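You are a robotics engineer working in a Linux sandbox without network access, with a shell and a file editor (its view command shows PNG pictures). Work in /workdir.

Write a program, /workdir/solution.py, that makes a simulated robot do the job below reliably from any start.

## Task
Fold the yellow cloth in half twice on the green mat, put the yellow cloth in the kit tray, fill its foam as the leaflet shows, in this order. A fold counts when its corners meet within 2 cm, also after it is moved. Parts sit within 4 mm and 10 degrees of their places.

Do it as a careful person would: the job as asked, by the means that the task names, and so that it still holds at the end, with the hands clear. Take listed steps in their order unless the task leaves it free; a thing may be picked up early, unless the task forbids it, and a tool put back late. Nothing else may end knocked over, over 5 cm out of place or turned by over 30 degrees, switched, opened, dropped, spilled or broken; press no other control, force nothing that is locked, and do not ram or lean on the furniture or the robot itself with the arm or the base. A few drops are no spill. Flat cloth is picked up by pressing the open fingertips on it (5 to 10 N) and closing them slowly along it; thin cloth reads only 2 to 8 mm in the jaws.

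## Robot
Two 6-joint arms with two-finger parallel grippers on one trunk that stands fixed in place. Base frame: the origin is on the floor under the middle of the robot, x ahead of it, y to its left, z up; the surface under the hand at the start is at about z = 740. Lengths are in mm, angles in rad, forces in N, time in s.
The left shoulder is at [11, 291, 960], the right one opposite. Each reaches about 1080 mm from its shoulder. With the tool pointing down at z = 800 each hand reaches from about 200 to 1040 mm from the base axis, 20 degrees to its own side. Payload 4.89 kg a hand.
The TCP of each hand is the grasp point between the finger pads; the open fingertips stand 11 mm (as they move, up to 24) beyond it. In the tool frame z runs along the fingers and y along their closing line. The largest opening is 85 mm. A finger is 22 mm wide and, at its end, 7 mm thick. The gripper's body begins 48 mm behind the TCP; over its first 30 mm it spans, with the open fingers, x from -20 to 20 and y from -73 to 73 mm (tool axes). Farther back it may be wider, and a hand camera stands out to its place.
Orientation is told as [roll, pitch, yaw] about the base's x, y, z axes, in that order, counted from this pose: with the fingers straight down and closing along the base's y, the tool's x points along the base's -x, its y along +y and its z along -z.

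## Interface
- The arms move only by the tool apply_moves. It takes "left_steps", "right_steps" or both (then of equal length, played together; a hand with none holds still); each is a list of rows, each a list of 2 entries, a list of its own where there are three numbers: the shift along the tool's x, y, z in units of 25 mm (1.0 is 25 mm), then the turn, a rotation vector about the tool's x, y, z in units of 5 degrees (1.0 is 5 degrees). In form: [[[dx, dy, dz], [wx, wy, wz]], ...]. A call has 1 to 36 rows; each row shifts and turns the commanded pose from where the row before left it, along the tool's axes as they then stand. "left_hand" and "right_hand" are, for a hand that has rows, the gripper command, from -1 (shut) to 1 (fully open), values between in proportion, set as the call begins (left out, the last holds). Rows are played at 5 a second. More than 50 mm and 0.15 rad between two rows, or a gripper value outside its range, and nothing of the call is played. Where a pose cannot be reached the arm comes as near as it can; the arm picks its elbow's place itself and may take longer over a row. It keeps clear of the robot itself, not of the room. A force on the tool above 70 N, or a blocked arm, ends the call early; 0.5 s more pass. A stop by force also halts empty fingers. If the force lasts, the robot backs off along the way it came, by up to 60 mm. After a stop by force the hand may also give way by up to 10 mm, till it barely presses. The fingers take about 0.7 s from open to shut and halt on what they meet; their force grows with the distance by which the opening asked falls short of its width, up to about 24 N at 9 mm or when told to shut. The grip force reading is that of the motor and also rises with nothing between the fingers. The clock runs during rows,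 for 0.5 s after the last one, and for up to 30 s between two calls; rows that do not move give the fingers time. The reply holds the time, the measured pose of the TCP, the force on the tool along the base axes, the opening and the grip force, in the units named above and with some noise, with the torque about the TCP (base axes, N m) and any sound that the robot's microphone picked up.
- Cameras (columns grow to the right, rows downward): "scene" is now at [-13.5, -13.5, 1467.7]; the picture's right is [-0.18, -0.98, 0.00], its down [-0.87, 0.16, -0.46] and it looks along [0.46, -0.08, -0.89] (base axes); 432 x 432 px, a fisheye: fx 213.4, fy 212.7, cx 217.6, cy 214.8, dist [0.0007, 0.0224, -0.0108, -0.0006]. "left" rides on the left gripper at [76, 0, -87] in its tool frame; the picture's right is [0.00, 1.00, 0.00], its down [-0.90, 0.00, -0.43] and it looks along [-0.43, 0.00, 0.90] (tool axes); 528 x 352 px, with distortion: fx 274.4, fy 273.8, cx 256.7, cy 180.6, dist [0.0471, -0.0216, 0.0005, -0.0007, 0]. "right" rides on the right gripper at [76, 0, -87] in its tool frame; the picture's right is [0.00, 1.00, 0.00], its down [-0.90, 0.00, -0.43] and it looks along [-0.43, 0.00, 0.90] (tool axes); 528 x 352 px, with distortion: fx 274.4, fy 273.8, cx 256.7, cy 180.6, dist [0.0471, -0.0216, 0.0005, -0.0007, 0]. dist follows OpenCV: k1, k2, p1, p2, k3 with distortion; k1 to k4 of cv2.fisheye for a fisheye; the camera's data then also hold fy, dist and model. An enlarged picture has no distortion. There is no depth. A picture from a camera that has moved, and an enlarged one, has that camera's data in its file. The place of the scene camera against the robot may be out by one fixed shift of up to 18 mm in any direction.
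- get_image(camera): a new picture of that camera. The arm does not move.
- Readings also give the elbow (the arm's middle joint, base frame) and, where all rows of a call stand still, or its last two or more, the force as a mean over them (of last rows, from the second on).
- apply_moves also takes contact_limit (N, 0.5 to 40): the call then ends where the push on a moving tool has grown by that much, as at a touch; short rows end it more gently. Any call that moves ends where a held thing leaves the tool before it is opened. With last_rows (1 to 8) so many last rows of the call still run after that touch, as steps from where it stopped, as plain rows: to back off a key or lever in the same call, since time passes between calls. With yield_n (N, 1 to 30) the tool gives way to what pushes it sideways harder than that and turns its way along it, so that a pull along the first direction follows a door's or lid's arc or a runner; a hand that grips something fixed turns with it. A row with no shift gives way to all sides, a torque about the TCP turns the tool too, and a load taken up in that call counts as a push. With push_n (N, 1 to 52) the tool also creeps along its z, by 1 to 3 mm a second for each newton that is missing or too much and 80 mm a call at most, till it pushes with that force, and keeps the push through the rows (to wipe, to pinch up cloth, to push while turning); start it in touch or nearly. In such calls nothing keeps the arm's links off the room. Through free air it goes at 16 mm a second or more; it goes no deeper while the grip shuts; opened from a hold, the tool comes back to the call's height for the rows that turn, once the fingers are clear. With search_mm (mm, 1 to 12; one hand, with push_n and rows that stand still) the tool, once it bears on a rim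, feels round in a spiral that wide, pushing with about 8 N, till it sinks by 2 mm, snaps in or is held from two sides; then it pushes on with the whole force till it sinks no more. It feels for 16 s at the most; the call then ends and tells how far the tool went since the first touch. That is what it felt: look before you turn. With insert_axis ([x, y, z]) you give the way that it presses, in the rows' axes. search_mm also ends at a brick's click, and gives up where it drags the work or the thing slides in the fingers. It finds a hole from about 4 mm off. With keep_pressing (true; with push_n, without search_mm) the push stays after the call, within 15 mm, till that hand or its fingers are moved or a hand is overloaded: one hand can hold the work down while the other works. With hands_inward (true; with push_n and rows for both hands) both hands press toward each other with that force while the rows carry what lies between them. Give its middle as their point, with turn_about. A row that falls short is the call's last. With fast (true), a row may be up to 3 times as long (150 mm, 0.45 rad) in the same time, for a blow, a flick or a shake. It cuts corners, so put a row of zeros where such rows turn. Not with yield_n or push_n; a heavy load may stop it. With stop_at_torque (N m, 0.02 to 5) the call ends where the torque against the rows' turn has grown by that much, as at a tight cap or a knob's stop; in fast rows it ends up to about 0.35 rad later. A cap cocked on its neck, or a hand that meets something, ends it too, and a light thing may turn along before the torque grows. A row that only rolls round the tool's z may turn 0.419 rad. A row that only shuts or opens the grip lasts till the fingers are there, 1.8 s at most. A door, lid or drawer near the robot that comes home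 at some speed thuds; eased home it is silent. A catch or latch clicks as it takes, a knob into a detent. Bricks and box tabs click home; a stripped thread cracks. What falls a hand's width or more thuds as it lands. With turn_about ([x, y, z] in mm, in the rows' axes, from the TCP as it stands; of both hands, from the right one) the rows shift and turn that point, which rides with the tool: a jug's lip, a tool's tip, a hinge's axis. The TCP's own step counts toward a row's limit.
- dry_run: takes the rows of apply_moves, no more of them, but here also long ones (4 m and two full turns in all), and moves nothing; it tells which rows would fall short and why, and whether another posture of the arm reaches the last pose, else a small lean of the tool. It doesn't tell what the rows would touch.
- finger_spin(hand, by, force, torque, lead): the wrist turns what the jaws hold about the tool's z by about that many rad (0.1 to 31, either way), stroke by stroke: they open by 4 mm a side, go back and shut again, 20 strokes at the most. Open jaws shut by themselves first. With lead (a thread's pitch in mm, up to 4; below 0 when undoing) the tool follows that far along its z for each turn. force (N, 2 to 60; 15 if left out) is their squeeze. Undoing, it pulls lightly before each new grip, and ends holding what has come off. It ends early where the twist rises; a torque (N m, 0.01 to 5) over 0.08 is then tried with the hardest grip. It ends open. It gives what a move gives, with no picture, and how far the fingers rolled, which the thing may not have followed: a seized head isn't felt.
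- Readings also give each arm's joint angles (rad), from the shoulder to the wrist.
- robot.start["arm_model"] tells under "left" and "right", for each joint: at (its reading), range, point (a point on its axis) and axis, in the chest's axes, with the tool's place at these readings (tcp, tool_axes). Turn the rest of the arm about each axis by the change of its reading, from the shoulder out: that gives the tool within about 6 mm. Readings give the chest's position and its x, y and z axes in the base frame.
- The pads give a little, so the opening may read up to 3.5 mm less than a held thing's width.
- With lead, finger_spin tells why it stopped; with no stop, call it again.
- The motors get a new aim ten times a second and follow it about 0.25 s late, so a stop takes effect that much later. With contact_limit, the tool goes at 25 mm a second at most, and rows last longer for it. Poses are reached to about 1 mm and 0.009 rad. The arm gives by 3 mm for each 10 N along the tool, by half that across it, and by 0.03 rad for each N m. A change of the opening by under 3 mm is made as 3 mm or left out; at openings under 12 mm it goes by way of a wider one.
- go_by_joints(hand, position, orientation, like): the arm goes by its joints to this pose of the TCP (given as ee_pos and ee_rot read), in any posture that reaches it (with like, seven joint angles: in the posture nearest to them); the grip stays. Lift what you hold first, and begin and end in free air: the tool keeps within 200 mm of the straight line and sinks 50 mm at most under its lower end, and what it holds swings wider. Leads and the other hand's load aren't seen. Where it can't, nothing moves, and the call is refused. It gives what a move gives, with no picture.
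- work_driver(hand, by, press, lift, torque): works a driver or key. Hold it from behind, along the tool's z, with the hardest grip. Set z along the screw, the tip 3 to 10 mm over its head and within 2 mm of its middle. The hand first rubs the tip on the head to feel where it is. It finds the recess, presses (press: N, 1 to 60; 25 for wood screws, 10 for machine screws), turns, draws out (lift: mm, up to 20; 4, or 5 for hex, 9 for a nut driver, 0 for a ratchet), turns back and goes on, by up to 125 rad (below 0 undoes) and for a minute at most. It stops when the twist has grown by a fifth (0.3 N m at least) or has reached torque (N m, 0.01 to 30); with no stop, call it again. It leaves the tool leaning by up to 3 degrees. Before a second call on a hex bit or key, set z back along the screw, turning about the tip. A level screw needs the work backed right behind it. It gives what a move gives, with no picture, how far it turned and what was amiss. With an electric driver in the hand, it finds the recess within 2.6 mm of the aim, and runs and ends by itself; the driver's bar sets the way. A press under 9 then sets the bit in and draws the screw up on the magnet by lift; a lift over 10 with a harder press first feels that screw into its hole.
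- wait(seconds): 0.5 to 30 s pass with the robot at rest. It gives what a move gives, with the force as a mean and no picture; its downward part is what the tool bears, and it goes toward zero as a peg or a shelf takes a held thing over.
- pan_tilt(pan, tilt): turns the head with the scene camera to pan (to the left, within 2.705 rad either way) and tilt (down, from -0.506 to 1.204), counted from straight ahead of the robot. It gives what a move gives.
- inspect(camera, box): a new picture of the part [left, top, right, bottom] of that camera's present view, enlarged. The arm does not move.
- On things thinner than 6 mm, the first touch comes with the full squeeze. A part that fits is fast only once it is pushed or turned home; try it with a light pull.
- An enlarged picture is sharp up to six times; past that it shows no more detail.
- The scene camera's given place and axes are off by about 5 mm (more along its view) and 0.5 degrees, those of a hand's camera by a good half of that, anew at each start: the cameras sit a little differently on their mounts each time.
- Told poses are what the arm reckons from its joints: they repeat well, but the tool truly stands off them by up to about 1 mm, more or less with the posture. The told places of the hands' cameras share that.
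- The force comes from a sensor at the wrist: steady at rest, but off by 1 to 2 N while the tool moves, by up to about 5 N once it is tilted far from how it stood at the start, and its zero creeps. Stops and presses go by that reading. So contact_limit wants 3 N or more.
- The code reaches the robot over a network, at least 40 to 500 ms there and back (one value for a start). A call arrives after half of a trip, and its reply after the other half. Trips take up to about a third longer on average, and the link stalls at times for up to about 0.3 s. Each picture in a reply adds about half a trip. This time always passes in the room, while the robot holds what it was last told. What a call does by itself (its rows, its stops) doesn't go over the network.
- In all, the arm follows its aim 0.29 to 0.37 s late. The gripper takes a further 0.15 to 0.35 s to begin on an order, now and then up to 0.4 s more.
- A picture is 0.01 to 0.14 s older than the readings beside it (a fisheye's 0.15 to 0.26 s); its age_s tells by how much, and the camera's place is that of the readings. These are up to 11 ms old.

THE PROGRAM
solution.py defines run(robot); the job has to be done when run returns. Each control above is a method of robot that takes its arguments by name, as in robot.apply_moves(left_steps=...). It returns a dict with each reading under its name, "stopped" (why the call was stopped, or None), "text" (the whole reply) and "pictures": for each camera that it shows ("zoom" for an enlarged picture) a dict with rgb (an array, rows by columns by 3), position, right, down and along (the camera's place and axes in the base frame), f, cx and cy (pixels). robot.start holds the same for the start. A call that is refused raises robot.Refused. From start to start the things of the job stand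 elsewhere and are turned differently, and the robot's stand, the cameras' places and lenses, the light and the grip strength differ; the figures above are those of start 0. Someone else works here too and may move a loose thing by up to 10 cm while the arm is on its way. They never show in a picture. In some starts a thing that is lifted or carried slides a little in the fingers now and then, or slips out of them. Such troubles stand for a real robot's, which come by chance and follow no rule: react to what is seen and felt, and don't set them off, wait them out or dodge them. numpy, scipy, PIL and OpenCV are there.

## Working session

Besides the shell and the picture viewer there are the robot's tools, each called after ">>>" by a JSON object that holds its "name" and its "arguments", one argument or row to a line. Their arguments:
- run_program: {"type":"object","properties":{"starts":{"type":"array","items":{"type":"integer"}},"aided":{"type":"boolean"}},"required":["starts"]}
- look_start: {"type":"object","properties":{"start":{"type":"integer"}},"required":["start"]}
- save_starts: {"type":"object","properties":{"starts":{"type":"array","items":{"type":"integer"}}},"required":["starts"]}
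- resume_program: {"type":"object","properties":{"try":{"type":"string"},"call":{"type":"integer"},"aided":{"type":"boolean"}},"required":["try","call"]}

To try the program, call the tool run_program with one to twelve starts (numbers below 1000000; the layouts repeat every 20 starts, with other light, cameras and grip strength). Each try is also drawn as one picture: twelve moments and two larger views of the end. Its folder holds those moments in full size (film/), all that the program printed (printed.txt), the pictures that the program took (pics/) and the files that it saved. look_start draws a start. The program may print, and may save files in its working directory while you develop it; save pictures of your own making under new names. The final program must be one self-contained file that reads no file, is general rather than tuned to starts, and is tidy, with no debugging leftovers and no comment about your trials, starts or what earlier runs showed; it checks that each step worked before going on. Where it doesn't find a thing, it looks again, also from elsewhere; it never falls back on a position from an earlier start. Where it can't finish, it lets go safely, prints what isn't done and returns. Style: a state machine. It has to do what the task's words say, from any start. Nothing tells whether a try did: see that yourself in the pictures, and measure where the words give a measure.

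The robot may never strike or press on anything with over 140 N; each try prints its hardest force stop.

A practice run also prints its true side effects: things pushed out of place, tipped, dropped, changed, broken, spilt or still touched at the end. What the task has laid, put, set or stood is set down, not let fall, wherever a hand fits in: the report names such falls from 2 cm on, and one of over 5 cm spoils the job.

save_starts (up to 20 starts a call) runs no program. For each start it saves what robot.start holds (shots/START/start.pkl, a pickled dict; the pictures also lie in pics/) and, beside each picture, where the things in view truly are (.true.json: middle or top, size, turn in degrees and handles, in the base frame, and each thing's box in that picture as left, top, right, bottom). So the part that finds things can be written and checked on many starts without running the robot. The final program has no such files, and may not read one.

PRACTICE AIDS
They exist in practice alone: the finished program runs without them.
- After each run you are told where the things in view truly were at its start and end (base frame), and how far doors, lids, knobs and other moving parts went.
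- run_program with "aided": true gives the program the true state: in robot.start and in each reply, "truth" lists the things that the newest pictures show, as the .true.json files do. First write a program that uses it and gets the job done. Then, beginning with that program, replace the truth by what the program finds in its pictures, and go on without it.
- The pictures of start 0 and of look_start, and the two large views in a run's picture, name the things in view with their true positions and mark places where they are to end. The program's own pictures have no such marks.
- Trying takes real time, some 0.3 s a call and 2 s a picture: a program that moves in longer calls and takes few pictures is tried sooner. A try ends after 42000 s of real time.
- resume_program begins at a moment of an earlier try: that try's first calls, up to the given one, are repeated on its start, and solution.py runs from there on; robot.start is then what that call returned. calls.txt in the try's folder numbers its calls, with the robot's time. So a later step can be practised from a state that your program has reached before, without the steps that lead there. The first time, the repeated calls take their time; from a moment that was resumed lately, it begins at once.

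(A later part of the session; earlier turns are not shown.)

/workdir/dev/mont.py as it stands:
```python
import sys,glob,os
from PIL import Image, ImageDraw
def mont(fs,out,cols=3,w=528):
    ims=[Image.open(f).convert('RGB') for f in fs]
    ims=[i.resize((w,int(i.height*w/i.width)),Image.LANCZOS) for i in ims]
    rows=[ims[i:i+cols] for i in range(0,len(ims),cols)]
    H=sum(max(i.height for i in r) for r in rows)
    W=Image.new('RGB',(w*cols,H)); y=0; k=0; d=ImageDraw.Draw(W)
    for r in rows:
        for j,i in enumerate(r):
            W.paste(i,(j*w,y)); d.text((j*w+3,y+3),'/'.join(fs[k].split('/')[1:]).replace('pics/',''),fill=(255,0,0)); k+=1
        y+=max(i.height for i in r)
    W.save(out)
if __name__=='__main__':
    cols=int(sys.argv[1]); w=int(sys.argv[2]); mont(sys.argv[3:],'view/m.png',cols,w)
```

>>> {"name": "run_program", "arguments": {
  "starts": [0,1,2,4,6,8,9,10,11,12],
  "aided": true
}}

```text
start 0: the program ran to its end; ended at 304 s after 172 calls; force stops 0; side effects: microfibre is still touched; picture: runs/078_start0/film.png
truly, at the start (base frame, mm): yellow cloth middle [771.0, 245.0, 759.0], its own corners [[745.0, 285.0, 748.0], [690.0, 237.0, 745.0], [881.0, 188.0, 745.0], [884.0, 318.0, 745.0]], 31% lying open; green mat top [775.0, 180.0, 744.0], turned 90.0 degrees; kit tray top [680.0, -190.0, 744.0], turned -90.0 degrees; blue spray bottle middle [791.0, -335.0, 789.0], turned -42.0 degrees; red primer bottle middle [868.0, -366.0, 774.0], turned -27.0 degrees; green wax tube middle [481.0, -212.0, 780.0], turned 6.0 degrees; pocket squeegee middle [609.0, -345.0, 789.0], turned -90.0 degrees; felt block middle [708.0, -438.0, 770.0], turned 129.0 degrees; kit tray middle [730.0, -190.0, 755.0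], turned -90.0 degrees
truly, at the end (base frame, mm): yellow cloth middle [642.0, 30.0, 917.0], its own corners [[595.0, -3.0, 763.0], [640.0, 58.0, 803.0], [673.0, -9.0, 976.0], [647.0, 74.0, 877.0]], 11% lying open; green mat top [775.0, 180.0, 744.0], turned 90.0 degrees; kit tray top [647.0, -203.0, 744.0], turned -87.0 degrees; blue spray bottle middle [791.0, -335.0, 789.0], turned -42.0 degrees; red primer bottle middle [868.0, -366.0, 774.0], turned -27.0 degrees; green wax tube middle [481.0, -212.0, 780.0], turned 6.0 degrees; pocket squeegee middle [609.0, -345.0, 789.0], turned -90.0 degrees; felt block middle [708.0, -438.0, 770.0], turned 129.0 degrees; kit tray middle [697.0, -201.0, 755.0], turned -87.0 degrees

start 1: the program ran to its end; ended at 176 s after 85 calls; force stops 0; side effects: microfibre is still touched; picture: runs/078_start1/film.png
truly, at the start (base frame, mm): yellow cloth middle [739.0, 270.0, 762.0], its own corners [[701.0, 306.0, 745.0], [654.0, 249.0, 745.0], [836.0, 223.0, 745.0], [853.0, 340.0, 745.0]], 34% lying open; green mat top [725.0, 180.0, 744.0], turned 90.0 degrees; kit tray top [630.0, -190.0, 744.0], turned -90.0 degrees; blue spray bottle middle [658.0, -406.0, 789.0], turned -98.0 degrees; red primer bottle middle [781.0, -449.0, 774.0], turned 80.0 degrees; green wax tube middle [827.0, -351.0, 780.0], turned 20.0 degrees; pocket squeegee middle [559.0, -345.0, 789.0], turned -90.0 degrees; felt block middle [478.0, -296.0, 770.0], turned 130.0 degrees; kit tray middle [680.0, -190.0, 755.0], turned -90.0 degrees
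truly, at the end (base frame, mm): yellow cloth middle [594.0, 167.0, 840.0], its own corners [[566.0, 224.0, 745.0], [557.0, 122.0, 745.0], [612.0, 160.0, 974.0], [646.0, 139.0, 797.0]], 16% lying open; green mat top [725.0, 180.0, 744.0], turned 90.0 degrees; kit tray top [630.0, -190.0, 744.0], turned -90.0 degrees; green wax tube middle [827.0, -351.0, 780.0], turned 20.0 degrees; felt block middle [478.0, -296.0, 770.0], turned 130.0 degrees; kit tray middle [680.0, -190.0, 755.0], turned -90.0 degrees

start 2: the program ran to its end; ended at 114 s after 63 calls; force stops 0; side effects: microfibre is still touched; picture: runs/078_start2/film.png
truly, at the start (base frame, mm): yellow cloth middle [789.0, 172.0, 758.0], its own corners [[770.0, 223.0, 749.0], [709.0, 186.0, 745.0], [861.0, 69.0, 745.0], [906.0, 220.0, 746.0]], 37% lying open; green mat top [725.0, 180.0, 744.0], turned 90.0 degrees; kit tray top [630.0, -190.0, 744.0], turned -90.0 degrees; blue spray bottle middle [625.0, -346.0, 789.0], turned 179.0 degrees; red primer bottle middle [770.0, -385.0, 774.0], turned 57.0 degrees; green wax tube middle [443.0, -239.0, 780.0], turned 16.0 degrees; pocket squeegee middle [559.0, -345.0, 789.0], turned -90.0 degrees; felt block middle [677.0, -472.0, 770.0], turned -126.0 degrees; kit tray middle [680.0, -190.0, 755.0], turned -90.0 degrees
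truly, at the end (base frame, mm): yellow cloth middle [842.0, 160.0, 931.0], its own corners [[802.0, 219.0, 1016.0], [800.0, 189.0, 970.0], [861.0, 78.0, 791.0], [846.0, 145.0, 794.0]], 12% lying open; green mat top [725.0, 180.0, 744.0], turned 90.0 degrees; kit tray top [630.0, -190.0, 744.0], turned -90.0 degrees; green wax tube middle [443.0, -239.0, 780.0], turned 16.0 degrees; kit tray middle [680.0, -190.0, 755.0], turned -90.0 degrees; cleaning kit leaflet middle [959.0, -293.0, 873.0], turned -88.0 degrees

start 4: the program ran to its end; ended at 167 s after 88 calls; force stops 0; side effects: microfibre is still touched; picture: runs/078_start4/film.png
truly, at the start (base frame, mm): yellow cloth middle [736.0, 213.0, 761.0], its own corners [[699.0, 258.0, 745.0], [664.0, 195.0, 745.0], [850.0, 216.0, 745.0], [798.0, 338.0, 745.0]], 30% lying open; green mat top [675.0, 180.0, 744.0], turned 90.0 degrees; kit tray top [580.0, -190.0, 744.0], turned -90.0 degrees; blue spray bottle middle [733.0, -427.0, 789.0], turned -82.0 degrees; red primer bottle middle [759.0, -358.0, 774.0], turned 19.0 degrees; green wax tube middle [562.0, -344.0, 780.0], turned -133.0 degrees; pocket squeegee middle [509.0, -345.0, 789.0], turned -90.0 degrees; felt block middle [659.0, -347.0, 770.0], turned -109.0 degrees; kit tray middle [630.0, -190.0, 755.0], turned -90.0 degrees
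truly, at the end (base frame, mm): yellow cloth middle [658.0, 125.0, 781.0], its own corners [[505.0, 217.0, 745.0], [555.0, 41.0, 746.0], [769.0, 118.0, 867.0], [790.0, 195.0, 750.0]], 48% lying open; green mat top [675.0, 180.0, 744.0], turned 90.0 degrees; kit tray top [580.0, -190.0, 744.0], turned -90.0 degrees; blue spray bottle middle [733.0, -427.0, 789.0], turned -82.0 degrees; red primer bottle middle [759.0, -358.0, 774.0], turned 19.0 degrees; green wax tube middle [562.0, -344.0, 780.0], turned -133.0 degrees; pocket squeegee middle [509.0, -345.0, 789.0], turned -90.0 degrees; felt block middle [659.0, -347.0, 770.0], turned -109.0 degrees; kit tray middle [630.0, -190.0, 755.0], turned -90.0 degrees; cleaning kit leaflet middle [911.0, -305.0, 873.0], turned -86.0 degrees

start 6: the program ran to its end; ended at 241 s after 121 calls; force stops 0; side effects: microfibre is still touched; picture: runs/078_start6/film.png
truly, at the start (base frame, mm): yellow cloth middle [854.0, 152.0, 758.0], its own corners [[821.0, 198.0, 749.0], [773.0, 145.0, 745.0], [957.0, 91.0, 745.0], [954.0, 240.0, 747.0]], 35% lying open; green mat top [775.0, 80.0, 744.0], turned 90.0 degrees; kit tray top [680.0, -290.0, 744.0], turned -90.0 degrees; blue spray bottle middle [806.0, -470.0, 789.0], turned -100.0 degrees; red primer bottle middle [874.0, -468.0, 774.0], turned 58.0 degrees; green wax tube middle [722.0, -473.0, 780.0], turned -132.0 degrees; pocket squeegee middle [609.0, -445.0, 789.0], turned -90.0 degrees; felt block middle [862.0, -530.0, 770.0], turned -168.0 degrees; kit tray middle [730.0, -290.0, 755.0], turned -90.0 degrees
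truly, at the end (base frame, mm): yellow cloth middle [782.0, -3.0, 780.0], its own corners [[671.0, 124.0, 745.0], [697.0, -119.0, 863.0], [875.0, -71.0, 747.0], [866.0, 115.0, 745.0]], 64% lying open; green mat top [775.0, 80.0, 744.0], turned 90.0 degrees; kit tray top [680.0, -290.0, 744.0], turned -90.0 degrees; blue spray bottle middle [806.0, -470.0, 789.0], turned -100.0 degrees; red primer bottle middle [874.0, -468.0, 774.0], turned 58.0 degrees; green wax tube middle [722.0, -473.0, 780.0], turned -132.0 degrees; pocket squeegee middle [609.0, -445.0, 789.0], turned -90.0 degrees; kit tray middle [730.0, -290.0, 755.0], turned -90.0 degrees; cleaning kit leaflet middle [1014.0, -390.0, 873.0], turned -90.0 degrees
truly, parts that move: mailer right inner wall turns from 90 (shut) to 0 (open) degrees: 0 at the start, 0 to 0 on the way, 0 at the end

start 8: the program ran to its end; ended at 69 s after 46 calls; force stops 0; side effects: microfibre is still touched; picture: runs/078_start8/film.png
truly, at the start (base frame, mm): yellow cloth middle [698.0, 249.0, 759.0], its own corners [[672.0, 286.0, 745.0], [611.0, 240.0, 745.0], [788.0, 169.0, 745.0], [808.0, 329.0, 745.0]], 37% lying open; green mat top [725.0, 130.0, 744.0], turned 90.0 degrees; kit tray top [630.0, -240.0, 744.0], turned -90.0 degrees; blue spray bottle middle [698.0, -439.0, 789.0], turned -10.0 degrees; red primer bottle middle [774.0, -457.0, 774.0], turned -23.0 degrees; green wax tube middle [704.0, -530.0, 780.0], turned -162.0 degrees; pocket squeegee middle [559.0, -395.0, 789.0], turned -90.0 degrees; felt block middle [633.0, -402.0, 770.0], turned 83.0 degrees
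truly, at the end (base frame, mm): yellow cloth middle [657.0, 244.0, 827.0], its own corners [[666.0, 292.0, 754.0], [611.0, 240.0, 745.0], [683.0, 115.0, 792.0], [671.0, 288.0, 995.0]], 15% lying open; green mat top [725.0, 130.0, 744.0], turned 90.0 degrees; kit tray top [630.0, -240.0, 744.0], turned -90.0 degrees; kit tray middle [680.0, -240.0, 755.0], turned -90.0 degrees

start 9: the program ran to its end; ended at 75 s after 41 calls; force stops 0; side effects: microfibre is still touched; picture: runs/078_start9/film.png
truly, at the start (base frame, mm): yellow cloth middle [674.0, 271.0, 758.0], its own corners [[657.0, 314.0, 748.0], [591.0, 285.0, 745.0], [753.0, 163.0, 745.0], [802.0, 311.0, 745.0]], 33% lying open; green mat top [675.0, 180.0, 744.0], turned 90.0 degrees; kit tray top [580.0, -190.0, 744.0], turned -90.0 degrees; blue spray bottle middle [605.0, -358.0, 789.0], turned -51.0 degrees; red primer bottle middle [350.0, -285.0, 774.0], turned 3.0 degrees; green wax tube middle [674.0, -349.0, 780.0], turned 54.0 degrees; pocket squeegee middle [509.0, -345.0, 789.0], turned -90.0 degrees; felt block middle [663.0, -451.0, 770.0], turned -61.0 degrees; cleaning kit leaflet middle [897.0, -355.0, 873.0], turned -91.0 degrees; kit tray middle [630.0, -190.0, 755.0], turned -90.0 degrees
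truly, at the end (base frame, mm): yellow cloth middle [494.0, 234.0, 889.0], its own corners [[502.0, 270.0, 809.0], [488.0, 262.0, 745.0], [531.0, 227.0, 833.0], [504.0, 270.0, 1082.0]], 15% lying open; green mat top [675.0, 180.0, 744.0], turned 90.0 degrees; kit tray top [580.0, -190.0, 744.0], turned -90.0 degrees; blue spray bottle middle [605.0, -358.0, 789.0], turned -51.0 degrees; red primer bottle middle [350.0, -285.0, 774.0], turned 3.0 degrees; green wax tube middle [674.0, -349.0, 780.0], turned 54.0 degrees; pocket squeegee middle [509.0, -345.0, 789.0], turned -90.0 degrees; felt block middle [663.0, -451.0, 770.0], turned -61.0 degrees; kit tray middle [630.0, -190.0, 755.0], turned -90.0 degrees

start 10: the program ran to its end; ended at 365 s after 185 calls; force stops 0; side effects: none; picture: runs/078_start10/film.png
truly, at the start (base frame, mm): yellow cloth middle [765.0, 160.0, 759.0], its own corners [[732.0, 224.0, 764.0], [683.0, 152.0, 745.0], [863.0, 86.0, 745.0], [898.0, 235.0, 745.0]], 36% lying open; green mat top [725.0, 130.0, 744.0], turned 90.0 degrees; kit tray top [630.0, -240.0, 744.0], turned -90.0 degrees; blue spray bottle middle [762.0, -516.0, 789.0], turned 160.0 degrees; red primer bottle middle [791.0, -411.0, 774.0], turned -31.0 degrees; green wax tube middle [669.0, -463.0, 780.0], turned -139.0 degrees; pocket squeegee middle [559.0, -395.0, 789.0], turned -90.0 degrees; felt block middle [852.0, -409.0, 770.0], turned 109.0 degrees; kit tray middle [680.0, -240.0, 755.0], turned -90.0 degrees
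truly, at the end (base frame, mm): yellow cloth middle [652.0, -228.0, 759.0], its own corners [[679.0, -217.0, 758.0], [600.0, -314.0, 770.0], [608.0, -336.0, 745.0], [559.0, -158.0, 772.0]], 37% lying open; green mat top [725.0, 130.0, 744.0], turned 90.0 degrees; kit tray top [630.0, -240.0, 744.0], turned -90.0 degrees; blue spray bottle middle [762.0, -516.0, 789.0], turned 160.0 degrees; red primer bottle middle [791.0, -411.0, 774.0], turned -31.0 degrees; green wax tube middle [669.0, -463.0, 780.0], turned -139.0 degrees; pocket squeegee middle [559.0, -395.0, 789.0], turned -90.0 degrees; felt block middle [852.0, -409.0, 770.0], turned 109.0 degrees; kit tray middle [680.0, -240.0, 755.0], turned -90.0 degrees; cleaning kit leaflet middle [984.0, -335.0, 873.0], turned -90.0 degrees

start 11: the program ran to its end; ended at 363 s after 197 calls; force stops 0; side effects: none; picture: runs/078_start11/film.png
truly, at the start (base frame, mm): yellow cloth middle [712.0, 268.0, 760.0], its own corners [[697.0, 321.0, 745.0], [642.0, 253.0, 745.0], [825.0, 234.0, 745.0], [802.0, 373.0, 745.0]], 31% lying open; green mat top [725.0, 180.0, 744.0], turned 90.0 degrees; kit tray top [630.0, -190.0, 744.0], turned -90.0 degrees; blue spray bottle middle [753.0, -392.0, 789.0], turned 173.0 degrees; red primer bottle middle [735.0, -325.0, 774.0], turned 180.0 degrees; green wax tube middle [492.0, -222.0, 780.0], turned -61.0 degrees; pocket squeegee middle [559.0, -345.0, 789.0], turned -90.0 degrees; felt block middle [501.0, -461.0, 770.0], turned -5.0 degrees; kit tray middle [680.0, -190.0, 755.0], turned -90.0 degrees
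truly, at the end (base frame, mm): yellow cloth middle [657.0, 101.0, 748.0], its own corners [[568.0, -21.0, 745.0], [747.0, -42.0, 745.0], [827.0, 216.0, 753.0], [547.0, 269.0, 745.0]], 88% lying open; green mat top [725.0, 180.0, 744.0], turned 90.0 degrees; kit tray top [630.0, -190.0, 744.0], turned -90.0 degrees; blue spray bottle middle [753.0, -392.0, 789.0], turned 173.0 degrees; red primer bottle middle [735.0, -325.0, 774.0], turned 180.0 degrees; green wax tube middle [492.0, -222.0, 780.0], turned -61.0 degrees; pocket squeegee middle [559.0, -345.0, 789.0], turned -90.0 degrees; felt block middle [501.0, -461.0, 770.0], turned -5.0 degrees; kit tray middle [680.0, -190.0, 755.0], turned -90.0 degrees

start 12: the program ran to its end; ended at 314 s after 141 calls; force stops 0; side effects: microfibre is still touched; picture: runs/078_start12/film.png
truly, at the start (base frame, mm): yellow cloth middle [701.0, 238.0, 763.0], its own corners [[696.0, 281.0, 745.0], [611.0, 266.0, 745.0], [772.0, 154.0, 745.0], [843.0, 282.0, 746.0]], 33% lying open; green mat top [675.0, 180.0, 744.0], turned 90.0 degrees; kit tray top [580.0, -190.0, 744.0], turned -90.0 degrees; blue spray bottle middle [337.0, -281.0, 789.0], turned 79.0 degrees; red primer bottle middle [458.0, -436.0, 774.0], turned 142.0 degrees; green wax tube middle [650.0, -427.0, 780.0], turned 102.0 degrees; pocket squeegee middle [509.0, -345.0, 789.0], turned -90.0 degrees; felt block middle [695.0, -379.0, 770.0], turned -166.0 degrees; kit tray middle [630.0, -190.0, 755.0], turned -90.0 degrees
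truly, at the end (base frame, mm): yellow cloth middle [670.0, 75.0, 747.0], its own corners [[824.0, 24.0, 753.0], [540.0, 8.0, 745.0], [545.0, 11.0, 761.0], [797.0, 0.0, 761.0]], 50% lying open; green mat top [675.0, 180.0, 744.0], turned 90.0 degrees; kit tray top [580.0, -190.0, 744.0], turned -90.0 degrees; blue spray bottle middle [337.0, -281.0, 789.0], turned 79.0 degrees; kit tray middle [630.0, -190.0, 755.0], turned -90.0 degrees
```

```bash
cd /workdir; for s in 0 1 2 4 6 8 9 10 11 12; do echo == $s; grep -v "calibrate\| mat \|pressed" runs/078_start$s/res.txt | sed -e 's/\[\[.*\]\] top//; s/\[array.*)\]//; s/left/l/g; s/right/r/g' | tr -d "'" | cut -c1-90 | tr -s ' ' | tr '\n' ';'; echo; done
```

```text
== 0
24 look 27443 [225. 161.] -8.5 792 sp 210;44 take {l: (7.1, 5.2)} 791 sp 209;50 look 28152 [253. 163.] 5.7 791 sp 227;50 edges [162] {l: -90, r: 90};66 take {l: (3.7, 6.2), r: (2.3, 23.7)} 790 sp 192;68 gap 222 1.0 [2.8, 2.3] 1081 sp 350;74 look 75262 [296. 283.] -1.5 766 sp 387;74 edges [287, 287, 274, 246] {l: 90, r: 90};93 take {l: (12.0, 8.8), r: (2.3, 24.3)} 766 sp 371;95 gap 279 -1.0 [8.1, 2.3] 1077 sp 324;104 look 30094 [311. 153.] -2.7 785 sp 265;129 take {l: (3.9, 23.9)} 784 sp 263;135 look 30476 [340. 155.] -17.9 787 sp 310;135 edges [106] {l: -90, r: 90};152 take {l: (5.5, 4.8), r: (0.0, 19.6)} 770 sp 309;171 take {r: (2.3, 24.2)} 768 sp 329;172 FAILED stopped in row 10 (l hand): the held thing l the tool; the commanded pose is no;
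== 1
24 look 30542 [240. 170.] -8.8 803 sp 219;45 take {l: (11.6, 4.0)} 808 sp 220;51 look 28131 [248. 149.] 7.8 804 sp 237;51 edges [144] {l: -90, r: 90};67 take {l: (0.0, 18.9), r: (4.8, 4.0)} 801 sp 204;84 take {l: (5.4, 2.9)} 800 sp 202;85 FAILED stopped in row 8 (l hand): the held thing l the tool; the commanded pose is now ;
== 2
24 look 33106 [235. 176.] -27.4 789 sp 200;24 edges [159] {l: -90, r: 90};40 take {l: (2.4, 23.7), r: (2.4, 24.1)} 794 sp 186;42 gap 177 1.0 [2.4, 2.4] 1098 sp 298;48 look 43634 [293. 181.] 9.0 773 sp 271;48 edges [129] {l: -90, r: 90};61 take {l: (11.3, 7.6), r: (10.1, 3.4)} 776 sp 267;63 FAILED stopped in row 5 (r hand): the held thing l the tool; the commanded pose is now ;
== 4
24 look 26788 [242. 164.] 34.3 797 sp 196;41 take {l: (12.0, 7.4)} 802 sp 197;47 look 28236 [258. 154.] 21.4 793 sp 230;47 edges [155] {l: -90, r: 90};63 take {l: (4.0, 7.0), r: (1.6, 22.9)} 792 sp 196;65 gap 131 1.0 [4.0, 1.6] 1085 sp 322;71 look 55082 [302. 212.] -3.1 791 sp 344;71 edges [297, 285, 208, 160] {l: -90, r: 90};87 take {l: (12.0, 10.7), r: (7.7, 2.0)} 791 sp 331;88 FAILED stopped in row 5 (r hand): the held thing l the tool; the commanded pose is now ;
== 6
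24 look 30391 [225. 187.] -15.9 794 sp 204;39 take {l: (7.6, 4.8)} 789 sp 205;45 look 30580 [260. 166.] 14.0 789 sp 228;45 edges [164] {l: -90, r: 90};61 take {l: (0.0, 19.8), r: (3.3, 9.3)} 789 sp 196;77 take {l: (0.0, 20.1)} 787 sp 200;95 take {l: (2.3, 24.6)} 786 sp 194;97 gap 225 1.0 [2.3, 3.3] 1085 sp 290;103 look 72881 [288. 284.] -4.2 769 sp 335;103 edges [283, 260, 246, 242] {l: -90, r: 90};120 take {l: (8.9, 0.6), r: (2.3, 24.3)} 772 sp 320;121 FAILED stopped in row 5 (l hand): the held thing l the tool; the commanded pose is now;
== 8
27 look 33136 [232. 200.] -22.7 798 sp 216;27 edges [200] {l: -90, r: 90};45 take {l: (11.5, 13.9), r: (4.7, 5.3)} 799 sp 210;46 FAILED stopped in row 8 (r hand): the held thing l the tool; the commanded pose is now ;
== 9
24 look 28099 [223. 173.] -27.6 791 sp 213;24 edges [165] {l: -90, r: 90};39 take {l: (11.5, 10.9), r: (10.1, 4.8)} 791 sp 200;41 FAILED stopped in row 19 (r hand): the held thing l the tool; the commanded pose is now;
== 10
27 look 33528 [246. 171.] 0.0 792 sp 230;48 take {l: (5.5, 6.6)} 795 sp 223;54 look 31844 [234. 200.] -18.4 800 sp 210;54 edges [202] {l: -90, r: 90};68 take {l: (2.4, 33.1), r: (2.4, 33.3)} 798 sp 181;70 gap 262 1.0 [2.4, 2.4] 1080 sp 375;76 look 79940 [288. 292.] 4.0 768 sp 394;76 edges [285, 284, 279, 274] {l: 90, r: 90};93 take {l: (3.5, 12.9), r: (2.9, 32.6)} 768 sp 361;95 gap 270 -1.0 [4.0, 3.3] 1080 sp 382;101 look 83967 [290. 300.] 0.0 761 sp 396;101 FOLD1;116 take {l: (2.4, 32.4), r: (1.5, 32.4)} 761 sp 388;119 hangs [2.4, 1.5] 904 sp 301;125 look 45209 [312. 155.] 1.4 775 sp 301;125 FOLD2;141 take {l: (12.8, 5.5), r: (2.0, 8.9)} 774 sp 299;142 shut [(10.3, 33.0), (2.0, 8.8)] 774 sp 299;144 hangs [10.3, 2.0] 1045 sp 307;148 goal -6.7 [-13.4 -53.9] [ 9.4 129.9] 849 sp 245;149 over [643.4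 -14.6 767.7] 789 sp 170;154 look 32627 [168. 247.] -4.1 785 sp 168;154 STOW;176 take {l: (1.5, 33.3), r: (4.0, 11.0)} 787 sp 176;177 shut [(1.5, 32.6), (3.3, 32.7)] 787 sp 176;179 hangs [1.5, 3.3] [ 725.7 -334.3 914.5] 946 sp 202;180 laid 807 sp 199;185 look 36472 [172. 270.] 2.9 797 sp 187;
== 11
24 look 27789 [221. 169.] 7.5 798 sp 200;46 take {l: (6.8, 17.5)} 796 sp 200;52 look 27740 [249. 150.] 13.4 797 sp 223;52 edges [144] {l: -90, r: 90};68 take {l: (2.0, 30.9), r: (10.0, 8.6)} 796 sp 188;70 gap 133 1.0 [1.6, 10.0] 1085 sp 299;76 look 40748 [305. 173.] 2.7 784 sp 279;76 edges [168] {l: -90, r: 90};91 take {l: (3.6, 2.8), r: (2.4, 31.2)} 783 sp 242;93 gap 224 -1.0 [2.8, 2.4] 1090 sp 362;99 look 76166 [301. 270.] 0.0 787 sp 366;99 edges [290, 290, 268, 251] {l: 90, r: 90};116 take {l: (2.4, 13.9), r: (4.0, 16.5)} 787 sp 343;118 gap 275 -1.0 [2.8, 4.0] 1079 sp 385;124 look 82329 [293. 301.] -4.2 759 sp 402;124 edges [296, 288, 277, 270] {l: -90, r: 90};140 take {l: (2.8, 7.3), r: (11.6, 15.8)} 770 sp 375;142 gap 283 -1.0 [2.8, 10.0] 1084 sp 364;148 look 80574 [290. 305.] -5.0 770 sp 384;148 edges [302, 287, 283, 245] {l: -90, r: 90};166 take {l: (2.4, 30.7), r: (3.6, 17.2)} 783 sp 360;168 gap 283 -1.0 [2.4, 3.2] 1097 sp 359;174 look 78691 [290. 303.] -11.3 772 sp 374;174 edges [301, 286, 284, 229] {l: -90, r: 90};192 take {l: (2.4, 31.3), r: (3.2, 14.7)} 782 sp 354;194 gap 281 -1.0 [2.4, 3.2] 1094 sp 361;197 FAILED the cloth does not lie open;
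== 12
24 look 29946 [239. 186.] -35.1 812 sp 233;24 edges [172] {l: -90, r: 90};41 take {l: (2.7, 34.7), r: (10.4, 10.7)} 804 sp 198;43 gap 220 1.0 [2.7, 10.9] 1080 sp 369;49 look 80853 [301. 295.] -4.4 766 sp 394;49 edges [291, 299, 285, 235] {l: -90, r: 90};66 take {l: (2.4, 35.0), r: (2.0, 34.8)} 766 sp 362;68 gap 276 -1.0 [2.4, 1.5] 1080 sp 384;74 look 84847 [299. 303.] -0.45835113525390625 766 sp 391;74 edges [301, 283, 276, 274] {l: -90, r: 90};92 take {l: (2.4, 34.7), r: (2.4, 34.2)} 766 sp 375;94 gap 282 -1.0 [2.4, 2.4] 1080 sp 389;100 look 83037 [285. 308.] -2.0 774 sp 401;100 FOLD1;114 take {l: (2.4, 34.8), r: (2.7, 4.8)} 774 sp 394;117 hangs [2.4, 2.7] 907 sp 303;123 look 46689 [317. 162.] -0.21142578125 761 sp 307;123 FOLD2;140 take {l: (0.0, 27.8), r: (1.5, 34.9)} 764 sp 285;141 shut [(0.0, 28.0), (1.5, 35.3)] 764 sp 285;141 FAILED the cloth is not in the fingers;
```

```bash
cd /workdir && python3 dev/mont.py 7 215 $(for s in 10 11; do ls runs/078_start$s/o*look.png | head -7; done) $(ls runs/078_start12/o*look.png) $(ls runs/078_start2/o*look.png) $(ls runs/078_start0/o*look.png | head -4) $(ls runs/078_start4/o*look.png); grep "look\|hangs\|gap" runs/078_start12/res.txt | cut -c1-160;  grep "look\|hangs\|gap" runs/078_start10/res.txt | cut -c1-160
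```

```text
24 look 29946 [239. 186.] -35.1 [[696,281,745],[611,266,745],[772,154,745],[843,282,746]] top 812 sp 233
43   gap 220 1.0 [2.7, 10.9] [[506,253,815],[473,-4,793],[509,38,1068],[498,229,1078]] top 1080 sp 369
49 look 80853 [301. 295.] -4.4 [[518,266,745],[496,-23,745],[774,30,745],[798,229,760]] top 766 sp 394
68   gap 276 -1.0 [2.4, 1.5] [[795,265,1066],[798,-22,1066],[790,-3,791],[835,256,811]] top 1080 sp 384
74 look 84847 [299. 303.] -0.45835113525390625 [[510,265,745],[506,-22,745],[792,-6,745],[781,254,762]] top 766 sp 391
94   gap 282 -1.0 [2.4, 2.4] [[797,269,1065],[798,-27,1049],[803,-30,816],[813,244,812]] top 1080 sp 389
100 look 83037 [285. 308.] -2.0 [[515,269,745],[522,-22,745],[776,-35,755],[780,243,762]] top 774 sp 401
117   hangs [2.4, 2.7] [[826,-75,782],[532,-69,762],[524,-90,771],[801,-92,761]] top 907 sp 303
123 look 46689 [317. 162.] -0.21142578125 [[824,24,753],[532,6,745],[517,10,758],[797,0,761]] top 761 sp 307
27 look 33528 [246. 171.] 0.0 [[732,224,764],[683,152,745],[863,86,745],[898,235,745]] top 792 sp 230
54 look 31844 [234. 200.] -18.4 [[603,194,745],[601,135,745],[746,41,756],[773,241,745]] top 800 sp 210
70   gap 262 1.0 [2.4, 2.4] [[546,188,805],[533,-71,824],[534,-74,1063],[531,212,1070]] top 1080 sp 375
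76 look 79940 [288. 292.] 4.0 [[539,190,747],[568,-80,745],[830,-76,753],[824,207,745]] top 768 sp 394
95   gap 270 -1.0 [4.0, 3.3] [[828,-66,1076],[837,-63,826],[835,216,818],[830,215,1065]] top 1080 sp 382
101 look 83967 [290. 300.] 0.0 [[532,-63,755],[811,-63,745],[807,222,757],[536,208,745]] top 761 sp 396
119   hangs [2.4, 1.5] [[552,-73,784],[565,-110,761],[849,-118,769],[831,-110,765]] top 904 sp 301
125 look 45209 [312. 155.] 1.4 [[546,-16,745],[564,-40,745],[846,-25,772],[821,-7,762]] top 775 sp 301
144   hangs [10.3, 2.0] [[578,50,935],[581,-35,1030],[590,-30,755],[592,83,747]] top 1045 sp 307
154 look 32627 [168. 247.] -4.1 [[728,77,760],[635,-12,756],[613,-26,754],[612,142,766]] top 785 sp 168
179   hangs [1.5, 3.3] [ 725.7 -334.3  914.5] [[736,-215,830],[714,-312,935],[724,-336,917],[681,-139,917]] top 946 sp 202
185 look 36472 [172. 270.] 2.9 [[679,-217,758],[600,-314,770],[608,-336,745],[559,-158,772]] top 797 sp 187
```

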